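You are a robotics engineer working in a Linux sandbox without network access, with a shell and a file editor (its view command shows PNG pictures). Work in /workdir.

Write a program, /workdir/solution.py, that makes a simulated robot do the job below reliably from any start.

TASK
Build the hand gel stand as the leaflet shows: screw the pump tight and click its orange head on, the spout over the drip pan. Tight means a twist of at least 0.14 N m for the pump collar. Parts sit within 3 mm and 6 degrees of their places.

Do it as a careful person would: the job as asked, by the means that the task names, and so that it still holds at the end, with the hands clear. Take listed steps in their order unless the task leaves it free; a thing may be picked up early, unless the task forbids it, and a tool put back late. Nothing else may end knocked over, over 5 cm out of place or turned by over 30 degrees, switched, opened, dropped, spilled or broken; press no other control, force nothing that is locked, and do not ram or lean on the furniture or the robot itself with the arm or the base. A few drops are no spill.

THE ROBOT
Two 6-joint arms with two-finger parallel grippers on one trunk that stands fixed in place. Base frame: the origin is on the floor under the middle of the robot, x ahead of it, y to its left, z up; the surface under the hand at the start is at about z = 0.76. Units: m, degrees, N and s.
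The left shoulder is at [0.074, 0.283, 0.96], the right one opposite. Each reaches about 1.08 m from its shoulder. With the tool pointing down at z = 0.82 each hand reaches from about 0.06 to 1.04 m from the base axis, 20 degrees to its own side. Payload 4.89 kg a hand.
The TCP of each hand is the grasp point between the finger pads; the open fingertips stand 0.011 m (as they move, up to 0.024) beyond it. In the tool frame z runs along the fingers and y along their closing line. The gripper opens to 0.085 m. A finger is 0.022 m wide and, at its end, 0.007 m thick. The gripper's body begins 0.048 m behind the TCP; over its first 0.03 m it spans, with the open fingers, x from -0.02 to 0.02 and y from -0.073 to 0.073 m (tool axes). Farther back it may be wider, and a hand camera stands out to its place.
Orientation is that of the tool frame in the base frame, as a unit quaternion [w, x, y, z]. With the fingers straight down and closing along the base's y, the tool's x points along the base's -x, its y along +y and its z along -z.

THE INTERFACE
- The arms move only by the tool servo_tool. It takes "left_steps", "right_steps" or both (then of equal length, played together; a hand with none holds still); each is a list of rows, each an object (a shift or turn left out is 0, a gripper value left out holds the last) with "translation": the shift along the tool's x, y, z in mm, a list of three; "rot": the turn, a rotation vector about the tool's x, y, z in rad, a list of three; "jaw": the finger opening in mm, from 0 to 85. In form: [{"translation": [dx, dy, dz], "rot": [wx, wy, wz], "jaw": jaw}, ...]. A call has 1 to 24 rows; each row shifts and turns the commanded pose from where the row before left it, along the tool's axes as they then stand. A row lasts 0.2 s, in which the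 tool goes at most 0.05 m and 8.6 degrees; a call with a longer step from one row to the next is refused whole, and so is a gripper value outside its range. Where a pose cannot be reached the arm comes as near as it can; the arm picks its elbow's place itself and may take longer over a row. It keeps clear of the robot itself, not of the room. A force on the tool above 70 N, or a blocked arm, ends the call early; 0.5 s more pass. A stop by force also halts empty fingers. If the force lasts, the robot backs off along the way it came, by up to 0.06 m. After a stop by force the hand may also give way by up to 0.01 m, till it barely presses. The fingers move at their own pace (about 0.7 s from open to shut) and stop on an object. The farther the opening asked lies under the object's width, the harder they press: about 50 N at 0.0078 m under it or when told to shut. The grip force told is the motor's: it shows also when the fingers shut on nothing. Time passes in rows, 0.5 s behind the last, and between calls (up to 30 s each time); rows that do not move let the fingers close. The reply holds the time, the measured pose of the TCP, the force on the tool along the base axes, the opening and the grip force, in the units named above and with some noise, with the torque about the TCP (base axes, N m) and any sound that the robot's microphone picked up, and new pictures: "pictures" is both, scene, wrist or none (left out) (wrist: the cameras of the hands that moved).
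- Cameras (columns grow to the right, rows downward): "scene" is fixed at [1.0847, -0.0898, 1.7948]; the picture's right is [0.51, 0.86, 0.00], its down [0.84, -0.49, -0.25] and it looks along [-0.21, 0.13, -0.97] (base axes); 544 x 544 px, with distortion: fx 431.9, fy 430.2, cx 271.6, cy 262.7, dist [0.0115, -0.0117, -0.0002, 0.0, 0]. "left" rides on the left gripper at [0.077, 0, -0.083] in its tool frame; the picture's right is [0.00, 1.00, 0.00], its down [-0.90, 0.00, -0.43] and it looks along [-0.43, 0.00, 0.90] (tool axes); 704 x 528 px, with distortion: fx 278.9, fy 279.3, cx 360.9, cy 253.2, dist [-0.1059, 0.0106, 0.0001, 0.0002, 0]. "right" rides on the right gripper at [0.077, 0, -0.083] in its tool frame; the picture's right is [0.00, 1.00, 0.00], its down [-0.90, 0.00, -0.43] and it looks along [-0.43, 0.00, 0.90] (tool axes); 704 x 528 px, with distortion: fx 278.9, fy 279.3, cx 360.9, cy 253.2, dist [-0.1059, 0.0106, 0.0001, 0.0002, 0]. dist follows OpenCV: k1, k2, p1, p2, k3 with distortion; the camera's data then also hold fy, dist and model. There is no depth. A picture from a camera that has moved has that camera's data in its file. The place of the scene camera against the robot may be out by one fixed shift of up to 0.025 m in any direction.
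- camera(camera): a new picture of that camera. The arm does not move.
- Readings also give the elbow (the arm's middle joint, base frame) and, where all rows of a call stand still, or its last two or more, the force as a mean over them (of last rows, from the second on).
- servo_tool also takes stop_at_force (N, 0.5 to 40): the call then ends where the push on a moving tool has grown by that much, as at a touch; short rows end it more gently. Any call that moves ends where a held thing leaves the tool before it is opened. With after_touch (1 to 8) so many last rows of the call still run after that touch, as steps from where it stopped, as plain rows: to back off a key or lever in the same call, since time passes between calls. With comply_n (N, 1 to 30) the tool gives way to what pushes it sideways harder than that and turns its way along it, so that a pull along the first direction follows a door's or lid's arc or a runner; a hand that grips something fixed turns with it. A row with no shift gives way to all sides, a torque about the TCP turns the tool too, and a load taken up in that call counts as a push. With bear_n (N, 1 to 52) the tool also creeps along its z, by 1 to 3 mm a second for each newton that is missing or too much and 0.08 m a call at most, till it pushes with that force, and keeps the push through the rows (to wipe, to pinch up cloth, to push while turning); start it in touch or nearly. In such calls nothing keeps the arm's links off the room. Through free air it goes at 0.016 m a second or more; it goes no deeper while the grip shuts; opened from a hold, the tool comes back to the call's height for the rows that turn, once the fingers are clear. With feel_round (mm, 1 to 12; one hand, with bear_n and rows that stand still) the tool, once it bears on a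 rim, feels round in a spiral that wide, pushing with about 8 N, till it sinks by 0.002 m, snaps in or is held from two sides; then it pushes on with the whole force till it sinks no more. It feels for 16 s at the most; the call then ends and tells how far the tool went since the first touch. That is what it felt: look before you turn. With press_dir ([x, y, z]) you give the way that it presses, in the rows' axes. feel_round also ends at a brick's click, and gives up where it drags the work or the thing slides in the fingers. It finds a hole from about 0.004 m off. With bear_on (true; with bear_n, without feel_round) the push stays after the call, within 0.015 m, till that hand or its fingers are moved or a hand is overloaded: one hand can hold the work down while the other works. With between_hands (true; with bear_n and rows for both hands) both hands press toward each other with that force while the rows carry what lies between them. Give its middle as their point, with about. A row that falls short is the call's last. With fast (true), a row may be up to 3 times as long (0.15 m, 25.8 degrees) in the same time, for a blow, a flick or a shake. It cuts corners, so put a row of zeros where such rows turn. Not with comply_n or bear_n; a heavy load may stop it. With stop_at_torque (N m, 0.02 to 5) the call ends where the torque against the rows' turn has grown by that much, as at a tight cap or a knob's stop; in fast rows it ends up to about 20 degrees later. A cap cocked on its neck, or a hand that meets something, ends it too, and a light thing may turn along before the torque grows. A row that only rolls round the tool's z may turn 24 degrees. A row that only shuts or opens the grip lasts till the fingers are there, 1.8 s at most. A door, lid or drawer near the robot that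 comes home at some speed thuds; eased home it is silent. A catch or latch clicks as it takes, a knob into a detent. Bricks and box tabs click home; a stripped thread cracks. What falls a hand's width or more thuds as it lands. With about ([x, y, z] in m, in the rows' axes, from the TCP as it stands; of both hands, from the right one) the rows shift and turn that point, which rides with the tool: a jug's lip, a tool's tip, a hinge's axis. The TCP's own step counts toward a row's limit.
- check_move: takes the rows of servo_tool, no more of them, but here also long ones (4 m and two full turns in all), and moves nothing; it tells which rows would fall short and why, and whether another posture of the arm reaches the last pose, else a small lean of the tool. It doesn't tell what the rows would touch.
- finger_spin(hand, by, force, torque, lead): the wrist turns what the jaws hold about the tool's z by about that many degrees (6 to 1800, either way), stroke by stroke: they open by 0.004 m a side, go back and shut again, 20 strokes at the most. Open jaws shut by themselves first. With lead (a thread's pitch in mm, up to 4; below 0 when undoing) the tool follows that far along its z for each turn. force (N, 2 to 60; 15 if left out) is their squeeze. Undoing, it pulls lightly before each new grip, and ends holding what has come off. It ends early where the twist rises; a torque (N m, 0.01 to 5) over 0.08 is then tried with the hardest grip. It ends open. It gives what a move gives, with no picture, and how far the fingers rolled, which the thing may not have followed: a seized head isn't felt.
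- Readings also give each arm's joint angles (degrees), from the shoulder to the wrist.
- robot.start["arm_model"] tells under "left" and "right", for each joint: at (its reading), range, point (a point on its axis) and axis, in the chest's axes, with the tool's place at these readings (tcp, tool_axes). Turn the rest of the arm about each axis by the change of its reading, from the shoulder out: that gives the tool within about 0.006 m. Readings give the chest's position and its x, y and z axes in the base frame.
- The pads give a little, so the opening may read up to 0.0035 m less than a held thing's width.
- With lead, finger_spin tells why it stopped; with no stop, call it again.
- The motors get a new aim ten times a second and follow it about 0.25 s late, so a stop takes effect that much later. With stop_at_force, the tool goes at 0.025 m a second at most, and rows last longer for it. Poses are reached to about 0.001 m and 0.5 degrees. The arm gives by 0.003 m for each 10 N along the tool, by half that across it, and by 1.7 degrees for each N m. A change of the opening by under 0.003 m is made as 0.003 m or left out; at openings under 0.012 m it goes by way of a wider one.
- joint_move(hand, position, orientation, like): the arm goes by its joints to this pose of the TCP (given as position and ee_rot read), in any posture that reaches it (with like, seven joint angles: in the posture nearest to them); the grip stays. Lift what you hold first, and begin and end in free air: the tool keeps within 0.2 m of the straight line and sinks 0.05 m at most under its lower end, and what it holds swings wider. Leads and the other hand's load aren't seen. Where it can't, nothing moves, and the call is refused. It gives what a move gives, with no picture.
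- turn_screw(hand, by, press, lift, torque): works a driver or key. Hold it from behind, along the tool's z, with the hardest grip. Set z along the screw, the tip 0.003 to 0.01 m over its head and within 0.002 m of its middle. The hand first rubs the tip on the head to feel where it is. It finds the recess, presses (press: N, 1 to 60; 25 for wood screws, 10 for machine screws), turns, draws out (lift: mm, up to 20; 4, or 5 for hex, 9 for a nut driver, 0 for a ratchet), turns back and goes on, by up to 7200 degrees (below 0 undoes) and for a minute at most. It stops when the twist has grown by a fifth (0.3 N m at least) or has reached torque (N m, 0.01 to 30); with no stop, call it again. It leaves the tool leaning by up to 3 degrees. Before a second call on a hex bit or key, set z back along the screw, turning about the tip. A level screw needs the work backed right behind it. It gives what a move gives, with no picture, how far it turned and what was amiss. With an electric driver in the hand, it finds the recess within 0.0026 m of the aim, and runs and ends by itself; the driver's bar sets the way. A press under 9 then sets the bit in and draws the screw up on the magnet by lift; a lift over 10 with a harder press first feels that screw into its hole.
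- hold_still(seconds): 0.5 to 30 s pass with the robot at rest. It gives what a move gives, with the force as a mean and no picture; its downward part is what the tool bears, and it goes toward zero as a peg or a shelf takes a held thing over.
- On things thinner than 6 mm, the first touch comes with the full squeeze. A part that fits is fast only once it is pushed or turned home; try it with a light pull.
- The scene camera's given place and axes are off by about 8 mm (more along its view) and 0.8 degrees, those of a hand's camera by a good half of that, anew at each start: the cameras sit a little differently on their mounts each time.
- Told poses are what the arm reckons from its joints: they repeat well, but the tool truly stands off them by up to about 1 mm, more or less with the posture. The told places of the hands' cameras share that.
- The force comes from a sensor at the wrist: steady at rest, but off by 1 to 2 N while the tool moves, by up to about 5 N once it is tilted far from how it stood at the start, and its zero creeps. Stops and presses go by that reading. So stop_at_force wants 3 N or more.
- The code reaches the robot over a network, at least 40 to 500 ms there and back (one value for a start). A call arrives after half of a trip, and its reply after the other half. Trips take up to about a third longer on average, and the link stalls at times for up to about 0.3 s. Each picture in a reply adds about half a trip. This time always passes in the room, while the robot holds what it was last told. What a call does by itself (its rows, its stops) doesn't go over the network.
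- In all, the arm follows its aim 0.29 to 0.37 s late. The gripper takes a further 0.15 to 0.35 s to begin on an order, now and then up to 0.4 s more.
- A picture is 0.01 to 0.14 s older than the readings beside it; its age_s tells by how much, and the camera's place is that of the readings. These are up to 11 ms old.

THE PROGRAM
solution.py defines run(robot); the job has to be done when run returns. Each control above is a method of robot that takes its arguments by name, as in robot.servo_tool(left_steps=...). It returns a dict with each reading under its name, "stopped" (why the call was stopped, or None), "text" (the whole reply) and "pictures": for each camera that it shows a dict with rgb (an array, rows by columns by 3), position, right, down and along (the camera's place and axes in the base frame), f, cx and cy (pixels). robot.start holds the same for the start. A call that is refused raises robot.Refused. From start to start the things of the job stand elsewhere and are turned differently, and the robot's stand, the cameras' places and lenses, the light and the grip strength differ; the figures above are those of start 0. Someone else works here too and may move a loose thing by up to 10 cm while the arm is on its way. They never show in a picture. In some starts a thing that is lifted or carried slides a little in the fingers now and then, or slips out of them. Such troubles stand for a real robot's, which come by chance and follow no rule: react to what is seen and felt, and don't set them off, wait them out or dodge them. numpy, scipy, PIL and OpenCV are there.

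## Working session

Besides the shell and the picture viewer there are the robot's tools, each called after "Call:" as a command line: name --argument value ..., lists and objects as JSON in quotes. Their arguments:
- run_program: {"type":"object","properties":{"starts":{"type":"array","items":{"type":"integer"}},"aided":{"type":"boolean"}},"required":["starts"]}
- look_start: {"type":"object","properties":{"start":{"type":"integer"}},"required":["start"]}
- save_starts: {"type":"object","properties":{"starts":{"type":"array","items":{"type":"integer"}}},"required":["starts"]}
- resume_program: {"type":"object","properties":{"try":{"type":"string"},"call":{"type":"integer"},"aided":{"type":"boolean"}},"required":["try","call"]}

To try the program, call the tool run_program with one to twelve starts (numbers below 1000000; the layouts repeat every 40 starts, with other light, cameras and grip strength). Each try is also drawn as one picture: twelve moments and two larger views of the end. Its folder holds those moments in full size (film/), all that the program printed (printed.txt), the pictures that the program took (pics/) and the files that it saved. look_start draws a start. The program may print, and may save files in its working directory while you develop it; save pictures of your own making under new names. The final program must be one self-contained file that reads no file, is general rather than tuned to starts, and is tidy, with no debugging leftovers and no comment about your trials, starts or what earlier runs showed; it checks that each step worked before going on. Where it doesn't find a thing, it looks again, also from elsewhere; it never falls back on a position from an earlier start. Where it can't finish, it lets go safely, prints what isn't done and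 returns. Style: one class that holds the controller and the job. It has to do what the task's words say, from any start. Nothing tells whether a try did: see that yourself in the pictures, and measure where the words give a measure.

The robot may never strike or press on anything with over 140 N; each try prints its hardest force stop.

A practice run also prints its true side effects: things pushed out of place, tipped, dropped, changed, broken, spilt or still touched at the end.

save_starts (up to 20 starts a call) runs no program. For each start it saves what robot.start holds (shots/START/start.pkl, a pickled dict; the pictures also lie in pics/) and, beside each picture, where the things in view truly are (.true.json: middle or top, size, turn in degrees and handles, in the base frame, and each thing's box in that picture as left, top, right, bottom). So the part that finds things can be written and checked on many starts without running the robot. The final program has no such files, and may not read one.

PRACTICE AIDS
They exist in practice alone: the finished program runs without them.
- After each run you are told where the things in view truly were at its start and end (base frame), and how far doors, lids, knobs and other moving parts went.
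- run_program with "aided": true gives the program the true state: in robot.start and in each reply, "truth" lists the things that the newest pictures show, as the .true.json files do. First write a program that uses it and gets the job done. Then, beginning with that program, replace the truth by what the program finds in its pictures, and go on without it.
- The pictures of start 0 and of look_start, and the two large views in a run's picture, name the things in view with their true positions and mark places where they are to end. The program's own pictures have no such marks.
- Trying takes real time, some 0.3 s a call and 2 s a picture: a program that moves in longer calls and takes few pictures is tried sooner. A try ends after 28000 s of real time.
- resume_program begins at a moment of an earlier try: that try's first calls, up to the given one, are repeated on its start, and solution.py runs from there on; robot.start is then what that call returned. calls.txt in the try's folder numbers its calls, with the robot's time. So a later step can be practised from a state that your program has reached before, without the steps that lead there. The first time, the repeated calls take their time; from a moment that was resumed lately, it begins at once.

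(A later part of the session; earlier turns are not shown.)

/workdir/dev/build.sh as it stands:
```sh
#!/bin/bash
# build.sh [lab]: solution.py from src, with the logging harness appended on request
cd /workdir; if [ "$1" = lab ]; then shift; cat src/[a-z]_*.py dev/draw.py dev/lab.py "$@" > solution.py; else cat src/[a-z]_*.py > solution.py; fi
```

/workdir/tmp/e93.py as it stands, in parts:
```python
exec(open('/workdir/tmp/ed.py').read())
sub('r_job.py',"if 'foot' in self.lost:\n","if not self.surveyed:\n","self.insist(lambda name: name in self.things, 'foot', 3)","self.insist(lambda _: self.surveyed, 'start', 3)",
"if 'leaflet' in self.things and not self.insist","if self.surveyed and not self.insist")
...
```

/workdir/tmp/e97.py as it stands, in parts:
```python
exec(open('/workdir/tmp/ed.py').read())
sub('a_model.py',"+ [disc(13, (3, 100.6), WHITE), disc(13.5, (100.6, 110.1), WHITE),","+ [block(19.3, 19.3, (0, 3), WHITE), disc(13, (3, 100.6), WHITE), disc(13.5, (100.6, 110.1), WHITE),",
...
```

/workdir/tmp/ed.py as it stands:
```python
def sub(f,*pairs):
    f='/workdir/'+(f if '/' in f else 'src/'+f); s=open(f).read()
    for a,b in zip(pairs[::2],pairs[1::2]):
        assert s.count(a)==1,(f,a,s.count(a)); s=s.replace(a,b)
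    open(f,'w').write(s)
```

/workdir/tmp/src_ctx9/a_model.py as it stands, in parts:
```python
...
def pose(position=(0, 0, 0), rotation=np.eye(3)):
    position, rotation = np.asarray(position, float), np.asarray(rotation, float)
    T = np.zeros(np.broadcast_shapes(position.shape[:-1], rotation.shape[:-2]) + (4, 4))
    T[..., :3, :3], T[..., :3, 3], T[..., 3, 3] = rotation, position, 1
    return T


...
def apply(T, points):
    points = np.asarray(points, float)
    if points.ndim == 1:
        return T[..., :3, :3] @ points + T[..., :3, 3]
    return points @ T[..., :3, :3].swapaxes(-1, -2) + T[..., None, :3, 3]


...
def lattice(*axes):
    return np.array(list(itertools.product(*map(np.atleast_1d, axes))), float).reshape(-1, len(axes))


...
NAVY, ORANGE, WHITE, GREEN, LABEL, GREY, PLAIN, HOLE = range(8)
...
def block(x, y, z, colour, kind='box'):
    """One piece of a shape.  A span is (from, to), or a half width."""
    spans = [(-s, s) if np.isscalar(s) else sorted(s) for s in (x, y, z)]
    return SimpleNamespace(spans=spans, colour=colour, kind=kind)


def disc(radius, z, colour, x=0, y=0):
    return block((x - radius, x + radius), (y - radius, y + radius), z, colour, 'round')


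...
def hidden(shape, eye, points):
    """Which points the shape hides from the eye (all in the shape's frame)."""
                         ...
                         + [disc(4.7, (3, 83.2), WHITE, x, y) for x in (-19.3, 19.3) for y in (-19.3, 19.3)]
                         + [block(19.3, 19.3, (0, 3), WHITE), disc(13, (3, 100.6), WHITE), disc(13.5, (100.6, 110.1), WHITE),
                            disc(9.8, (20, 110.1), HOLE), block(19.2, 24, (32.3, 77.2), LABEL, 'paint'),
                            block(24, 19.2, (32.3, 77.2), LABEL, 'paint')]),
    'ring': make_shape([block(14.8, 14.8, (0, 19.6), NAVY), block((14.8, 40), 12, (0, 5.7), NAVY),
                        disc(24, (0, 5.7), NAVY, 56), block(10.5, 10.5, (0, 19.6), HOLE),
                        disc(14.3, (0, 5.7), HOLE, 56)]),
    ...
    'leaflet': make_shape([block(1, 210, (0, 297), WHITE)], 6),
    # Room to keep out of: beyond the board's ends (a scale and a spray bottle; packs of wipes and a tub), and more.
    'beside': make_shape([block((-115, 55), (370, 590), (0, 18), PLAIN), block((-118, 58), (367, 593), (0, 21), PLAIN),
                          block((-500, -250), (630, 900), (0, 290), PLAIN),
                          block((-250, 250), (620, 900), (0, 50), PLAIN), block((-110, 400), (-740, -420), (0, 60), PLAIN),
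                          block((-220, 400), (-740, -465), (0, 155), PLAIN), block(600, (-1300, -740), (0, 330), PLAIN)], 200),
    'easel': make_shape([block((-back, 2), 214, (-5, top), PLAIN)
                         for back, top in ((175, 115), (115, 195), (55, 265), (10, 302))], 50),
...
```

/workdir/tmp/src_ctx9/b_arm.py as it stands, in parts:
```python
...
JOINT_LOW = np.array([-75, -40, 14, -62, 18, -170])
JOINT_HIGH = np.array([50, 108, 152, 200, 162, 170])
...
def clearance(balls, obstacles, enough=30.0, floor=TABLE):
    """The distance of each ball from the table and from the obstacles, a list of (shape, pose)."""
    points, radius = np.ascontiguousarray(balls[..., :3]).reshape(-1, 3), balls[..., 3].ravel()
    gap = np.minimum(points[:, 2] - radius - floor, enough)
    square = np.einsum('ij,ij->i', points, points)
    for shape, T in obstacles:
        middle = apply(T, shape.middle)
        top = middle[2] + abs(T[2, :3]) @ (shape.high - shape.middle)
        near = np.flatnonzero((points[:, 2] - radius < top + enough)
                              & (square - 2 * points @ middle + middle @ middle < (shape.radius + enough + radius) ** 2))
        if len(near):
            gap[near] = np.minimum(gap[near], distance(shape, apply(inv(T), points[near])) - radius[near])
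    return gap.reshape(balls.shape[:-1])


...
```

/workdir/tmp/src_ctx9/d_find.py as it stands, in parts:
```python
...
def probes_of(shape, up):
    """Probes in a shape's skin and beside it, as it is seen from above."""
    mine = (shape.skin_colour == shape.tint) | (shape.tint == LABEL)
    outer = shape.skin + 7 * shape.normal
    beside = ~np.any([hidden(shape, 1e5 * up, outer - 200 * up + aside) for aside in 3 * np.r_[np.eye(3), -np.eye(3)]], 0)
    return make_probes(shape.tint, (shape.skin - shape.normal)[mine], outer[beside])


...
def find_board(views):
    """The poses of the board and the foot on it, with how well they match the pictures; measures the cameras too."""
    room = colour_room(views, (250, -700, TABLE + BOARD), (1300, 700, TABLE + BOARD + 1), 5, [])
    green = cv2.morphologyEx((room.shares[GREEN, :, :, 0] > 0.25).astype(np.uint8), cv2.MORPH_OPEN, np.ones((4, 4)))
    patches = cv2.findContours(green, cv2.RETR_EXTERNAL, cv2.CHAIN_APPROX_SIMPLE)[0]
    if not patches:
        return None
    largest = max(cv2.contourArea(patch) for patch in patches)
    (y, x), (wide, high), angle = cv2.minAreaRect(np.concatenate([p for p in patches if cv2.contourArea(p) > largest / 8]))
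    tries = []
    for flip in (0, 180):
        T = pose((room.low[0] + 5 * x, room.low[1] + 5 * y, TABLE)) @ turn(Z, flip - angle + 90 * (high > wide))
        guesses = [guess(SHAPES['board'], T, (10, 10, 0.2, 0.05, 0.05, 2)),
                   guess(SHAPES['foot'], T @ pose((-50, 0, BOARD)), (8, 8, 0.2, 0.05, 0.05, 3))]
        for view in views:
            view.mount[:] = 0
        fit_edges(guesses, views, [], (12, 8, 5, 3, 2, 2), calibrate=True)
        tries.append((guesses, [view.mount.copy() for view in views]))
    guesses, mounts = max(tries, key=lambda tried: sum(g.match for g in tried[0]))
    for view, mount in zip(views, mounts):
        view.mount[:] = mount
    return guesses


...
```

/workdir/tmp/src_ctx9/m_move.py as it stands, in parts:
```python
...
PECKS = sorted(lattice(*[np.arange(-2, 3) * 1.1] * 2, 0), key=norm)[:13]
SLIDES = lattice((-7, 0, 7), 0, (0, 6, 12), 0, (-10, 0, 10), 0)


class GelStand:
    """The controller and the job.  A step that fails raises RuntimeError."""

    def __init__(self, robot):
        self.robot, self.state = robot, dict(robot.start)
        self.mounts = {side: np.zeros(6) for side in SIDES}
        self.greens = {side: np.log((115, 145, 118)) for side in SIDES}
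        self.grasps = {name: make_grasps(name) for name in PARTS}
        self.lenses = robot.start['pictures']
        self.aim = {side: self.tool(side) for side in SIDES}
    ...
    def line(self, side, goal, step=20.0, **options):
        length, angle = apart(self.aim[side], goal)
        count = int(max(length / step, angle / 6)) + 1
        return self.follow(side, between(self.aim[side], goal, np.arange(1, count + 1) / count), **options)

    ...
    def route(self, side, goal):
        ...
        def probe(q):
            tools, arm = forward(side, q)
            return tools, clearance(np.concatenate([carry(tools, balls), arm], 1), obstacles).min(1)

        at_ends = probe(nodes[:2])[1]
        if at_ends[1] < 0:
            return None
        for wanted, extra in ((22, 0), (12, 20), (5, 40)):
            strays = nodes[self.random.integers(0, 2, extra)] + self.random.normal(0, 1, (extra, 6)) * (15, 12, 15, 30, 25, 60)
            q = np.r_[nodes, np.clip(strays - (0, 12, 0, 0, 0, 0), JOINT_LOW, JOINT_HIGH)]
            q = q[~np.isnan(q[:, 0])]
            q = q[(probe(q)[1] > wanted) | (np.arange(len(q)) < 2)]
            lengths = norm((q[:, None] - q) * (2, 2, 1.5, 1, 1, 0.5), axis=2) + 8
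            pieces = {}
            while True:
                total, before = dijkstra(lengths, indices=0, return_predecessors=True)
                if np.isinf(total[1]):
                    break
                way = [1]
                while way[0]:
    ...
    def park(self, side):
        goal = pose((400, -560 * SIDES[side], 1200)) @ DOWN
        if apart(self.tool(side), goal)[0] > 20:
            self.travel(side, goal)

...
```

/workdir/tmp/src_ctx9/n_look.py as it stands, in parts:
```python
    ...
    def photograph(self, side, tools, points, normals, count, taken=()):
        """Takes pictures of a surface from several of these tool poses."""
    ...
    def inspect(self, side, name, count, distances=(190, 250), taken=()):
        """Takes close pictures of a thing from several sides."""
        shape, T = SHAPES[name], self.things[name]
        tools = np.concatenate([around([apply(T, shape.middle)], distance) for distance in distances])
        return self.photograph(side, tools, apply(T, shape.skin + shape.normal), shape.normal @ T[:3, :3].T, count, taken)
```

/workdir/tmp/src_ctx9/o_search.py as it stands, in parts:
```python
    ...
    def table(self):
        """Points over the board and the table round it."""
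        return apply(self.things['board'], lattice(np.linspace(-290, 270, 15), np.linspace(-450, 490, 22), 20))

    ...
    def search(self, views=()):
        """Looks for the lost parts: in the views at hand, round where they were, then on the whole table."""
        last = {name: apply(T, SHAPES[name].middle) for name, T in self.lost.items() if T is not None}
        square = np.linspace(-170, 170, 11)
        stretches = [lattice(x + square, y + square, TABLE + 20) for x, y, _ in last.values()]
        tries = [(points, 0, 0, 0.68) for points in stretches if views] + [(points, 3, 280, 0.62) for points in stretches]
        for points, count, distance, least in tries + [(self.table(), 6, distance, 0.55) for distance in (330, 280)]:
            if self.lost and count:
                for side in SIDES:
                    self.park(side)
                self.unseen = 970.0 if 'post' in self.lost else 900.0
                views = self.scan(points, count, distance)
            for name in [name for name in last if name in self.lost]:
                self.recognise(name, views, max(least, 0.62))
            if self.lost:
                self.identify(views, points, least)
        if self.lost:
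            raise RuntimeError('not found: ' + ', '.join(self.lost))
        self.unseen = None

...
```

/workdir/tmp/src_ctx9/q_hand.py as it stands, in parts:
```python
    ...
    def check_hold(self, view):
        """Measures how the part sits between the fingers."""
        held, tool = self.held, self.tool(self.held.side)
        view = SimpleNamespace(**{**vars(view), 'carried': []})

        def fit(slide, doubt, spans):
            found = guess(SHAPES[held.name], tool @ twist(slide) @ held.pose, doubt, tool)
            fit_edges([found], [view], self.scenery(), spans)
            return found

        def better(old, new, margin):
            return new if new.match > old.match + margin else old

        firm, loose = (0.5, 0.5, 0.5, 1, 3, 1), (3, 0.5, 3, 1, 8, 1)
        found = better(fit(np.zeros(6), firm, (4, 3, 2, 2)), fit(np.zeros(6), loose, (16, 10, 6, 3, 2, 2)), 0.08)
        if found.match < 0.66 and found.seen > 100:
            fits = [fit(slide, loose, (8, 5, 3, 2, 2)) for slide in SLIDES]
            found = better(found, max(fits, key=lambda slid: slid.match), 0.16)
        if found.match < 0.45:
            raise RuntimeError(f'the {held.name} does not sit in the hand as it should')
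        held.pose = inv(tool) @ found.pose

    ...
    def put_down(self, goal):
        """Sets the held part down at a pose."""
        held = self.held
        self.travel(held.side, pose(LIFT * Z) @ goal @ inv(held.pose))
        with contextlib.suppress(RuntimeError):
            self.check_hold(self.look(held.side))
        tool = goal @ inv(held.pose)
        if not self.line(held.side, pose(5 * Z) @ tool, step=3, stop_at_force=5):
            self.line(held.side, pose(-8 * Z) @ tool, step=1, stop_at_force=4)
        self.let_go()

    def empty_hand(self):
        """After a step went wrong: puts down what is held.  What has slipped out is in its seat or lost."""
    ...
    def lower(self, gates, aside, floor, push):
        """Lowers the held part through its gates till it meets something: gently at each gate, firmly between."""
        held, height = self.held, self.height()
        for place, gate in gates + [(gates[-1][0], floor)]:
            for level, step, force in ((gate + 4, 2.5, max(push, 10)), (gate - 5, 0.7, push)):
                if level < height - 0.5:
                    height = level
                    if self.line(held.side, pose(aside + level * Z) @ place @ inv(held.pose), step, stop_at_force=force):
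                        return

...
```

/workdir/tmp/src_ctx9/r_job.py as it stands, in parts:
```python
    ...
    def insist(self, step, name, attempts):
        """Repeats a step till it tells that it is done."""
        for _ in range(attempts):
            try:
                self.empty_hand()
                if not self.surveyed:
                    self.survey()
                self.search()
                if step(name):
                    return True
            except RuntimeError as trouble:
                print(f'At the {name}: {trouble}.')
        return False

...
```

```bash
cd /workdir && awk 'length>120{print FILENAME": "FNR": "length}' src/*.py; cat tmp/ed.py; cat tmp/plan_all.sh; cat tmp/sum.sh; sed -n 1,200p dev/lab.py
```

```text
src/a_model.py: 197: 125
src/a_model.py: 217: 123
src/a_model.py: 218: 127
src/b_arm.py: 92: 121
src/d_find.py: 59: 122
src/d_find.py: 249: 123
src/m_move.py: 142: 127
src/n_look.py: 70: 122
src/o_search.py: 79: 122
src/q_hand.py: 189: 121
def sub(f,*pairs):
    f='/workdir/'+(f if '/' in f else 'src/'+f); s=open(f).read()
    for a,b in zip(pairs[::2],pairs[1::2]):
        assert s.count(a)==1,(f,a,s.count(a)); s=s.replace(a,b)
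    open(f,'w').write(s)
export OMP_NUM_THREADS=1 OPENBLAS_NUM_THREADS=1
A="$@"; [ -z "$A" ] && A=$(seq 0 39)
P1=""; P2=""; i=0; for k in $A; do if [ $((i%2)) = 0 ]; then P1="$P1 lay/start$k"; else P2="$P2 lay/start$k"; fi; i=$((i+1)); done
(python tmp/t3.py $P1 > tmp/o1.txt 2>&1 &  python tmp/t3.py $P2 > tmp/o2.txt 2>&1; wait); cat tmp/o1.txt tmp/o2.txt | sort -n
# one line of unusual events for each try of a batch
for d in $(ls -d runs/$1_start* | sort -V); do echo "== $d"; grep -h "TROUBLE\|LOSE\|STOPPED\|thud\|CHECK.*False\|STAGE\|review low\|early \['" $d/log.txt | sed 's/; the commanded.*//; s/ up \[.*//; s/  */ /g' | cut -c1-${2:-110} | awk '{k=$0; sub(/^\[[0-9 ]*\]/,"",k); if(k!=p)print; p=k}' | head -${3:-12}; echo "  pecks:" $(grep -h " lower " $d/log.txt | awk '{print $4}' | uniq -c | awk '$1>1{printf "%s x%s ",$2,$1}'); done

import pickle,time,os,sys,traceback
np.set_printoptions(precision=1,suppress=True,linewidth=220)
class Counter:
    def __init__(s,r): s.r=r; s.n=0; s.start=r.start; s.Refused=r.Refused; s.truth={}; s.fresh=set()
    def __getattr__(s,k):
        def f(**kw):
            out=getattr(s.r,k)(**kw); s.n+=1
            if k=='camera': s.fresh=set()
            for t in out.get('truth') or []:
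                s.truth[t['name']]=t
                if k=='camera': s.fresh.add(t['name'])
            return out
        return f
FITS=[]; _fit=fit_edges
def fit_edges(guesses,views,obstacles,*a,**k):
    before=[g.pose for g in guesses]; _fit(guesses,views,obstacles,*a,**k); FITS.append((guesses,views,obstacles,before)); del FITS[:-40]
WHO={id(v):k for k,v in SHAPES.items()}
def pack(v):
    d=dict(vars(v)); d['image']=v.image.astype('u1'); d['colours']=None; d['balls']=v.balls.astype('f4'); d['carried']=[(WHO[id(a)],b) for a,b in v.carried]; d['mount']=v.mount.copy(); return d
Base=GelStand
class GelStand(Base):
    def __init__(s,robot):
        robot=Counter(robot); s.resumed=False
        if os.path.exists('/workdir/dev/resume.txt') and robot.start['clock']>0:
            d=pickle.load(open(open('/workdir/dev/resume.txt').read().strip(),'rb'))
            robot.n=d.pop('n'); s.__dict__.update(d); s.robot=robot; s.grasps={n:make_grasps(n) for n in PARTS}; s.resumed=True
        else: super().__init__(robot)
        s.ims=[]; s.nv=0; os.makedirs('views',exist_ok=True)
    def say(s,*a): print('[%d %.0f]'%(s.robot.n,s.state['clock']),*a,flush=True,file=open('log.txt','a'))
    def mark(s,tag):
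        d={k:v for k,v in s.__dict__.items() if k not in('robot','grasps','ims','resumed')}; d['n']=s.robot.n
        pickle.dump(d,open(f'state_{s.robot.n}.pkl','wb')); s.say('MARK',tag)
    def err(s,name,T):
        t=s.robot.truth.get(NAMES[name])
        return '' if not t else ('err' if NAMES[name] in s.robot.fresh else 'olderr')+str(apply(T,SHAPES[name].middle)-1000*np.array(t['centre']))
    def show(s,view,g,label,obst=()):
        s.ims.append(overlay(view,[(g.shape,g.pose)],obst,label='%d %s %.2f'%(s.robot.n,label,g.match),size=240))
    def look(s,side):
        v=Base.look(s,side); d=pack(v); ok,d['image']=cv2.imencode('.jpg',d['image'],[1,97])
        d.update(things=dict(s.things),tool=s.tool(side),held=s.held and dict(vars(s.held)),truth={k:s.robot.truth[k] for k in s.robot.fresh},gap=s.gap(side))
        pickle.dump(d,open(f'views/{s.robot.n}.pkl','wb')); return v
    def command(s,control,**k):
        r=Base.command(s,control,**k)
        if r.get('heard'): s.say('HEARD',r['heard'])
        if control=='servo_tool':
            sd='left' if 'left_steps' in k else 'right'
            print(s.robot.n,'%.1f'%r['clock'],sd[0],len(k[sd+'_steps']),sys._getframe(2).f_code.co_name,sys._getframe(3).f_code.co_name,s.tool(sd)[:3,3],'gap %.1f/%.0f'%(s.gap(sd),r[sd+'_finger_force']),'F',s.force(sd),'M %.2f %.2f %.2f'%tuple(r[sd+'_ft_torque']),r['stopped'] or '',r.get('heard') or '',file=open('moves.txt','a'))
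        if r['stopped'] and 'force on the tool change' not in r['stopped'] and 'torque grew' not in r['stopped']: s.say('STOPPED',r['stopped'])
        return r
    def survey(s):
        Base.survey(s); s.say('survey',{k:v.round(1).tolist() for k,v in s.mounts.items()},s.err('foot',s.things['foot'])); s.mark('surveyed')
    def in_the_way_later(s):
        n=[] if s.built else Base.in_the_way_later(s); s.say('early',n); return n
    def insist(s,step,name,*a):
        return True if name in s.built and step.__name__!='centre' and sys._getframe(1).f_code.co_name=='build' else Base.insist(s,step,name,*a)
    def install(s,name):
        s.mark(name)
        try: return Base.install(s,name)
        except RuntimeError as e: s.say('TROUBLE',e,[f.name for f in traceback.extract_tb(e.__traceback__)][1:]); raise
    def lose(s,name,T):
        s.say('LOSE',name,T[:3,3],s.err(name,T)); Base.lose(s,name,T)
    def search(s,views=()):
        lost=list(s.lost); Base.search(s,views)
        for n in lost: s.say('FOUND',n,s.things[n][:3,3],s.err(n,s.things[n]))
    def recognise(s,name,views,least):
        Base.recognise(s,name,views,least); s.say('  recognise',name,name in s.things,'%.2f'%max(f[0][0].match for f in FITS[-1:]))
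    def review(s,views,*w):
        FITS.clear(); se=s.search; s.search=lambda v:None
        try: Base.review(s,views,*w)
        finally: del s.search
        low=['%s %.2f/%d'%(WHO[id(f[0][0].shape)],f[0][0].match,f[0][0].seen) for f in FITS if f[0][0].seen>100 and f[0][0].match<.62]
        if low: s.say('  review low',low)
        s.search(views)
    def locate(s,side,name):
        T0=s.things[name]; views=Base.locate(s,side,name); g=guess(SHAPES[name],s.things[name],[.01]*6); _fit([g],views,s.scenery(name),(2,))
        s.say('  locate',name,side,'%.2f/%d'%(g.match,g.seen),s.things[name][:3,3],'moved %.1f'%norm(apply(T0,g.shape.middle)-apply(g.pose,g.shape.middle)),'tilt %.1f'%angle_between(g.pose[:3,2],Z),s.err(name,g.pose)); s.show(views[0],g,'locate '+name,s.scenery(name)); return views
    def plan(s,name,aside=False):
        t=time.process_time(); l=Base.plan(s,name,aside); s.leg=l; s.plantime=time.process_time()-t; return l
    def reach(s,side,tool):
        if FITS and len(FITS)>1 and len(FITS[-2][1])==1 and getattr(s,'leg',0) and s.leg.name==WHO[id(FITS[-2][0][0].shape)]:
            l=s.leg; a,b=FITS[-2][0][0],FITS[-1][0][0]
            s.say('  leg',l.name,l.side,'final' if l.final else 'STAGE %s up %s'%(l.goal[:3,3],l.goal[2,:3]),'w',l.width,'cost %.0f'%l.cost,'tilt %.0f>%.0f'%(angle_between(tool[:3,2],-Z),angle_between((l.goal@inv(l.pose))[:3,2],-Z)),'last %.2f/%d all %.2f'%(a.match,a.seen,b.match),untwist(inv(l.start)@b.pose))
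            s.show(FITS[-2][1][0],b,'pre '+l.name); FITS.clear()
        Base.reach(s,side,tool)
    def check_hold(s,view):
        h=s.held; G0=h.pose; tool=s.tool(h.side); FITS.clear()
        try: Base.check_hold(s,view)
        finally:
            gs=[f[0][0] for f in FITS]; gs=gs[:2]+([max(gs[2:],key=lambda g:g.match)] if gs[2:] else [])
            s.say('  hold',h.name,'gap %.1f/%.0f'%(s.gap(h.side),s.state[h.side+'_finger_force']),*['| %.2f/%d %s'%(g.match,g.seen,untwist(inv(tool)@g.pose@inv(G0))) for g in gs],s.err(h.name,tool@h.pose))
            g=max(gs,key=lambda g:g.match); v=SimpleNamespace(**{**vars(view),'carried':[]}); s.show(v,g,'hold '+h.name)
    def measure(s,names,views):
        before=dict(s.things)
        try: fits=Base.measure(s,names,views)
        finally:
            gs=FITS[-1][0]; s.say('  measure',len(views),*['| %s %.2f/%d %s %s'%(WHO[id(g.shape)],g.match,g.seen,untwist(inv(s.seat(WHO[id(g.shape)]) if k else before['foot'])@g.pose) if k else untwist(inv(before['foot'])@g.pose)[[0,1,5]],s.err(WHO[id(g.shape)],g.pose)) for k,g in enumerate(gs)])
            if len(views)!=2 or not s.held: s.show(views[-1],gs[-1],'meas '+WHO[id(gs[-1].shape)],s.scenery(WHO[id(gs[-1].shape)]))
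        return fits
    def lower(s,gates,aside,floor,*a):
        Base.lower(s,gates,aside,floor,*a); h=s.held
        s.say('  lower',h.name,'aside',aside[:2],'h %.1f'%s.height(),'off',((s.tool(h.side)@h.pose)-gates[-1][0])[:2,3],'F',s.force(h.side),'stop' if s.state['stopped'] else 'free')
    def slide_leaflet(s,way):
        s.say('SLIDE',way); Base.slide_leaflet(s,way); s.say('  slid',(s.things['leaflet']-s.leaflet_home)[:3,3])
    def measure_leaflet(s,side):
        T=s.things['leaflet']
        try: Base.measure_leaflet(s,side)
        finally: g=FITS[-1][0][0]; s.say('  leaflet %.2f/%d'%(g.match,g.seen),g.pose[:3,3],untwist(inv(T)@g.pose)); s.show(FITS[-1][1][0],g,'leaflet')
    def put_aside(s,name):
        s.mark('aside '+name)
        try: return Base.put_aside(s,name)
        except RuntimeError as e: s.say('TROUBLE',e,[f.name for f in traceback.extract_tb(e.__traceback__)][1:]); raise
    def press(s,side,limit):
        r=Base.press(s,side,limit); s.say('  press limit %.0f sunk %.1f'%(limit,r)); return r
    def tighten(s,side,path,zero):
        n=s.robot.n; r=Base.tighten(s,side,path,zero); s.say('  tighten',r,'steps',s.robot.n-n,'M %.2f zero %.2f'%(s.state[side+'_ft_torque'][2],zero),'F',s.force(side),'grip',s.state[side+'_finger_force']); return r
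    def screw(s,name):
        s.mark('screw')
        try: return Base.screw(s,name)
        except RuntimeError as e: s.say('TROUBLE',e,[f.name for f in traceback.extract_tb(e.__traceback__)][1:]); raise
    def aim_at_collar(s,turns):
        r=Base.aim_at_collar(s,turns); s.say('  collar',r[0],'shift',r[2][:2]); return r
    def centre(s,name):
        s.mark('centre')
        try: return Base.centre(s,name)
        except RuntimeError as e: s.say('TROUBLE',e,[f.name for f in traceback.extract_tb(e.__traceback__)][1:]); raise
    def put_back(s,name):
        s.mark('put back')
        try: return Base.put_back(s,name)
        except RuntimeError as e: s.say('TROUBLE',e,[f.name for f in traceback.extract_tb(e.__traceback__)][1:]); raise
    def check(s,name):
        n=s.robot.n; r=Base.check(s,name)
        if s.robot.n>n: s.say('CHECK',name,r,np.array(s.offset(name)))
        return r
    def run(s):
        try: Base.run(s)
        finally:
            for k in range(0,len(s.ims),48): sheet(s.ims[k:k+48],8,f'dbg{k//48}.png')
            import resource; s.say('END cpu %.0f rss %d'%(time.process_time(),resource.getrusage(resource.RUSAGE_SELF).ru_maxrss//1024),s.built)
```

```bash
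cd /workdir && cat > tmp/e1.py <<'EOF'
exec(open('/workdir/tmp/ed.py').read())
sub('a_model.py',
'''                         + [block(19.3, 19.3, (0, 3), WHITE), disc(13, (3, 100.6), WHITE), disc(13.5, (100.6, 110.1), WHITE),
                            disc(9.8, (20, 110.1), HOLE), block(19.2, 24, (32.3, 77.2), LABEL, 'paint'),
                            block(24, 19.2, (32.3, 77.2), LABEL, 'paint')]),
''','''                         + [block(19.3, 19.3, (0, 3), WHITE), disc(13, (3, 100.6), WHITE),
                            disc(13.5, (100.6, 110.1), WHITE), disc(9.8, (20, 110.1), HOLE),
                            block(19.2, 24, (32.3, 77.2), LABEL, 'paint'),
                            block(24, 19.2, (32.3, 77.2), LABEL, 'paint')]),
''',
'''    # Room to keep out of: beyond the board's ends (a scale and a spray bottle; packs of wipes and a tub), and more.
''','''    # Room to keep out of.  Beyond the board's ends stand a scale and a spray bottle, and packs of wipes and a tub.
''',
'''                          block((-500, -250), (630, 900), (0, 290), PLAIN),
                          block((-250, 250), (620, 900), (0, 50), PLAIN), block((-110, 400), (-740, -420), (0, 60), PLAIN),
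                          block((-220, 400), (-740, -465), (0, 155), PLAIN), block(600, (-1300, -740), (0, 330), PLAIN)], 200),
''','''                          block((-500, -250), (630, 900), (0, 290), PLAIN), block(250, (620, 900), (0, 50), PLAIN),
                          block((-110, 400), (-740, -420), (0, 60), PLAIN),
                          block((-220, 400), (-740, -465), (0, 155), PLAIN),
                          block(600, (-1300, -740), (0, 330), PLAIN)], 200),
''')
sub('b_arm.py',
'''        near = np.flatnonzero((points[:, 2] - radius < top + enough)
                              & (square - 2 * points @ middle + middle @ middle < (shape.radius + enough + radius) ** 2))
''','''        close = square - 2 * points @ middle + middle @ middle < (shape.radius + enough + radius) ** 2
        near = np.flatnonzero(close & (points[:, 2] - radius < top + enough))
''')
sub('d_find.py',
'''    outer = shape.skin + 7 * shape.normal
    beside = ~np.any([hidden(shape, 1e5 * up, outer - 200 * up + aside) for aside in 3 * np.r_[np.eye(3), -np.eye(3)]], 0)
''','''    outer, nudges = shape.skin + 7 * shape.normal, 3 * np.r_[np.eye(3), -np.eye(3)]
    beside = ~np.any([hidden(shape, 1e5 * up, outer - 200 * up + nudge) for nudge in nudges], 0)
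''',
'''    (y, x), (wide, high), angle = cv2.minAreaRect(np.concatenate([p for p in patches if cv2.contourArea(p) > largest / 8]))
''','''    large = [patch for patch in patches if cv2.contourArea(patch) > largest / 8]
    (y, x), (wide, high), angle = cv2.minAreaRect(np.concatenate(large))
''')
sub('m_move.py',
'''            strays = nodes[self.random.integers(0, 2, extra)] + self.random.normal(0, 1, (extra, 6)) * (15, 12, 15, 30, 25, 60)
            q = np.r_[nodes, np.clip(strays - (0, 12, 0, 0, 0, 0), JOINT_LOW, JOINT_HIGH)]
''','''            strays = nodes[self.random.integers(0, 2, extra)]
            strays += self.random.normal((0, -12, 0, 0, 0, 0), (15, 12, 15, 30, 25, 60), (extra, 6))
            q = np.r_[nodes, np.clip(strays, JOINT_LOW, JOINT_HIGH)]
''',
'''SLIDES = lattice((-7, 0, 7), 0, (0, 6, 12), 0, (-10, 0, 10), 0)
''','''SLIDES = lattice((-7, 0, 7), 0, (0, 6, 12), 0, (-10, 0, 10), 0)
TROUBLE = RuntimeError, ValueError, LookupError
''',
'''    """The controller and the job.  A step that fails raises RuntimeError."""''',
'''    """The controller and the job.  A step that fails raises an error, and is tried anew."""''')
sub('n_look.py',
'''        return self.photograph(side, tools, apply(T, shape.skin + shape.normal), shape.normal @ T[:3, :3].T, count, taken)
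''','''        points, normals = apply(T, shape.skin + shape.normal), shape.normal @ T[:3, :3].T
        return self.photograph(side, tools, points, normals, count, taken)
''')
sub('o_search.py',
'''        tries = [(points, 0, 0, 0.68) for points in stretches if views] + [(points, 3, 280, 0.62) for points in stretches]
        for points, count, distance, least in tries + [(self.table(), 6, distance, 0.55) for distance in (330, 280)]:
''','''        tries = [(points, 0, 0, 0.68) for points in stretches if views]
        tries += [(points, 3, 280, 0.62) for points in stretches]
        tries += [(self.table(), 6, distance, 0.55) for distance in (330, 280)]
        for points, count, distance, least in tries:
''')
sub('q_hand.py',
'''                    height = level
                    if self.line(held.side, pose(aside + level * Z) @ place @ inv(held.pose), step, stop_at_force=force):
''','''                    height, tool = level, pose(aside + level * Z) @ place @ inv(held.pose)
                    if self.line(held.side, tool, step, stop_at_force=force):
''',
'''        firm, loose = (0.5, 0.5, 0.5, 1, 3, 1), (3, 0.5, 3, 1, 8, 1)
        found = better(fit(np.zeros(6), firm, (4, 3, 2, 2)), fit(np.zeros(6), loose, (16, 10, 6, 3, 2, 2)), 0.08)
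''','''        firm, loose = (0.5, 0.5, 0.5, 0.7, 1, 0.7), (3, 0.5, 3, 1, 8, 1)
        found = fit(np.zeros(6), firm, (4, 3, 2, 2))
        chance = 0.08 * np.sqrt(300 / np.clip(found.seen, 30, 300))  # a short edge fits more easily by chance
        found = better(found, fit(np.zeros(6), loose, (16, 10, 6, 3, 2, 2)), chance)
''')
sub('r_job.py',
'''            except RuntimeError as trouble:
                print(f'At the {name}: {trouble}.')''','''            except TROUBLE as trouble:
                print(f'At the {name}: {trouble}.')''',
'''        with contextlib.suppress(RuntimeError):
            self.empty_hand()
        with contextlib.suppress(RuntimeError):
''','''        with contextlib.suppress(*TROUBLE):
            self.empty_hand()
        with contextlib.suppress(*TROUBLE):
''',
'''            with contextlib.suppress(RuntimeError):
                self.park(side)''','''            with contextlib.suppress(*TROUBLE):
                self.park(side)''',
'''        except RuntimeError as trouble:
            print(f'Stopped: {trouble}.')''','''        except TROUBLE as trouble:
            print(f'Stopped: {trouble}.')''')
EOF
python tmp/e1.py && awk 'length>120{print FILENAME": "FNR": "length}' src/*.py; sed -i 's/except RuntimeError as e:/except TROUBLE as e:/' dev/lab.py; dev/build.sh; python -m pyflakes solution.py 2>&1 | head; head -20 tmp/t3.py; head -30 tmp/t14.py
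```

```text
python3.13: No module named pyflakes
exec(open('/workdir/dev/lib.py').read())
import sys
class R: pass
r=R(); r.start=pickle.load(open('shots/0/start.pkl','rb'))
J=GelStand(r); J.unseen=None
def setup(path):
    J.things=pickle.load(open(path+'/found.pkl','rb')); J.state=dict(r.start); J.tight=False; J.built=[]
    for side,s in SIDES.items():
        J.state[side+'_position']=[.4,-.56*s,1.2]
if __name__=='__main__':
  for path in sys.argv[1:]:
    setup(path); line=path.split('start')[1]+':'; t0=time.time()
    def plan(name,aside=False):
        global line
        for _ in range(3):
            if leg:=J.plan(name,aside): return leg
            o,w=J.obstruction(name); line+='[%s %s]'%(o[:2],w)
            if w:
                sw=[(SHAPES['easel'],J.leaflet_slid(x)) for x in (0,w)]
                for n in J.loose():
exec(open('/workdir/dev/lib.py').read())
import resource
def rss(): return resource.getrusage(resource.RUSAGE_SELF).ru_maxrss//1024
for path in sys.argv[1:]:
    t0=time.time(); r0=rss(); V,tr=load(path+'/survey.pkl'); r1=rss()
    fits=find_board(V[:4]); leaf=find_leaflet(V[:4],fits[0].pose); things=dict(board=fits[0].pose,foot=fits[1].pose,leaflet=leaf.pose)
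    fit_edges(fits,V,[(SHAPES['leaflet'],leaf.pose)],(9,7,5,3,2,2),calibrate=True); things.update(board=fits[0].pose,foot=fits[1].pose); r2=rss()
    post=guess(SHAPES['post'],things['board']@pose((-95,-150,11)),(1,1,.3,1,1,3)); fit_edges([post],V,[(SHAPES[n],T) for n,T in things.items()],(4,3,2,2)); things['post']=post.pose
    pts=apply(things['board'],lattice(np.linspace(-290,270,15),np.linspace(-450,490,22),20))
    found=find_parts(PLAINEST_FIRST,V,things,pts,.55)
    print(path,' '.join('%s %s'%(n[:2],'%.0f'%norm(apply(found[n],SHAPES[n].middle)-1000*np.array(tr[NAMES[n]]['centre'])) if n in found and NAMES[n] in tr else '--' if n not in found else '?') for n in PARTS),'%.0fs'%(time.time()-t0),'rss',r0,r1,r2,rss(),flush=True)
    del V
```

```bash
cd /workdir && head -5 dev/lib.py; ls lay | head -50 | tr '\n' ' '; export OMP_NUM_THREADS=1 OPENBLAS_NUM_THREADS=1; (python tmp/t14.py lay/start9 lay/start20 lay/start22 lay/start1 > tmp/a1.txt 2>&1 & python tmp/t14.py lay/start29 lay/start32 lay/start35 lay/start39 > tmp/a2.txt 2>&1; wait); cat tmp/a1.txt tmp/a2.txt
```

```text
import glob,pickle,sys,time,json
sys.path[:0]=['/workdir/dev','/workdir/tmp']
_S=''.join(open(_f).read() for _f in sorted(glob.glob('/workdir/src/[a-z]_*.py'))+['/workdir/dev/draw.py']); open('/workdir/tmp/all.py','w').write(_S)
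exec(compile(_S,'/workdir/tmp/all.py','exec'))
np.set_printoptions(precision=2,suppress=True,linewidth=160)
start0 start1 start10 start11 start12 start13 start14 start15 start16 start17 start18 start19 start2 start20 start21 start22 start23 start24 start25 start26 start27 start28 start29 start3 start30 start31 start32 start33 start34 start35 start36 start37 start38 start39 start4 start5 start6 start7 start8 start9 lay/start9 pa 2 gr 1 po 1 cr 1 sl 1 bo 1 ri 1 pu 1 he 1 si 1 45s rss 86 189 189 258
lay/start20 pa 1 gr 1 po 1 cr 1 sl 1 bo 1 ri 0 pu 1 he 1 si 0 37s rss 258 258 258 267
lay/start22 pa 1 gr 0 po 0 cr 0 sl 1 bo 1 ri 0 pu 0 he 0 si 1 38s rss 267 267 267 267
lay/start1 pa 2 gr 2 po 1 cr 2 sl 2 bo 1 ri 2 pu 2 he 2 si 1 35s rss 267 267 267 272
lay/start29 pa 1 gr 1 po 1 cr 1 sl 1 bo 1 ri 1 pu 1 he 1 si 1 44s rss 86 188 188 259
lay/start32 pa 1 gr 1 po 1 cr 1 sl 1 bo 2 ri 0 pu 1 he 0 si 1 41s rss 259 259 259 265
lay/start35 pa 1 gr 1 po 1 cr 1 sl 1 bo 2 ri 1 pu 2 he 1 si 1 44s rss 265 265 265 268
lay/start39 pa 0 gr 1 po 1 cr 0 sl 1 bo 1 ri 1 pu 1 he 1 si 1 36s rss 268 268 268 268
```

```bash
cd /workdir && timeout 560 bash tmp/plan_all.sh 9 20 22 29 32 35 39 1 | cut -c1-260
```

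```text
rss 199
rss 216
1: pa[le -225]L25>L12 grR21>L12 poR9 crR26>R16 slR14 boL11 riL25>L15 puR25>R16 scL heL15 prL siL10 21s
9: paL12 grL10 poL9 crR12 slL14 boR16 riR15 puR24>R14 scR heL12 prR siR9 13s
20: paR12 grR10 poR9 crL24>L13 slR14 boL16 riL16 puL19 scR heL12 prR siL9 7s
22: paL12 grL9 poL9 crR12 slL24>L14 boR21>R12 riR15 puL18 scR heR13 prR siR9 19s
29: paR12 grR10 poR9 crR13 slR14 boL15 riL15 puR24>R15 scR heR14 prR siR9 11s
32: paR13 grR10 poR9 crR13 slR14 boL24>L15 riL15 puR19 scR heR14 prR siL9 10s
35: paL11 grL11 poL9 crR12 slR14 boR12 riR15 puR27>R14 scR heR12 prR siR9 13s
39:[le -90][si] (heL25) paR12 grR10 poR9 crR23>R13 slR14 boR24>R15 riL15 puR27>R15 scR heL13 prR siL17 24s
```

```bash
cd /workdir && dev/build.sh && python -c "import ast;ast.parse(open('solution.py').read())" && awk 'length>120' solution.py | wc -l && wc -l solution.py && grep -c "truth\|open(" solution.py; cp solution.py tmp/final_v1.py
ls runs | tail -3
```

```text
0
1856 solution.py
0
044_start5
044_start6
044_start9
```

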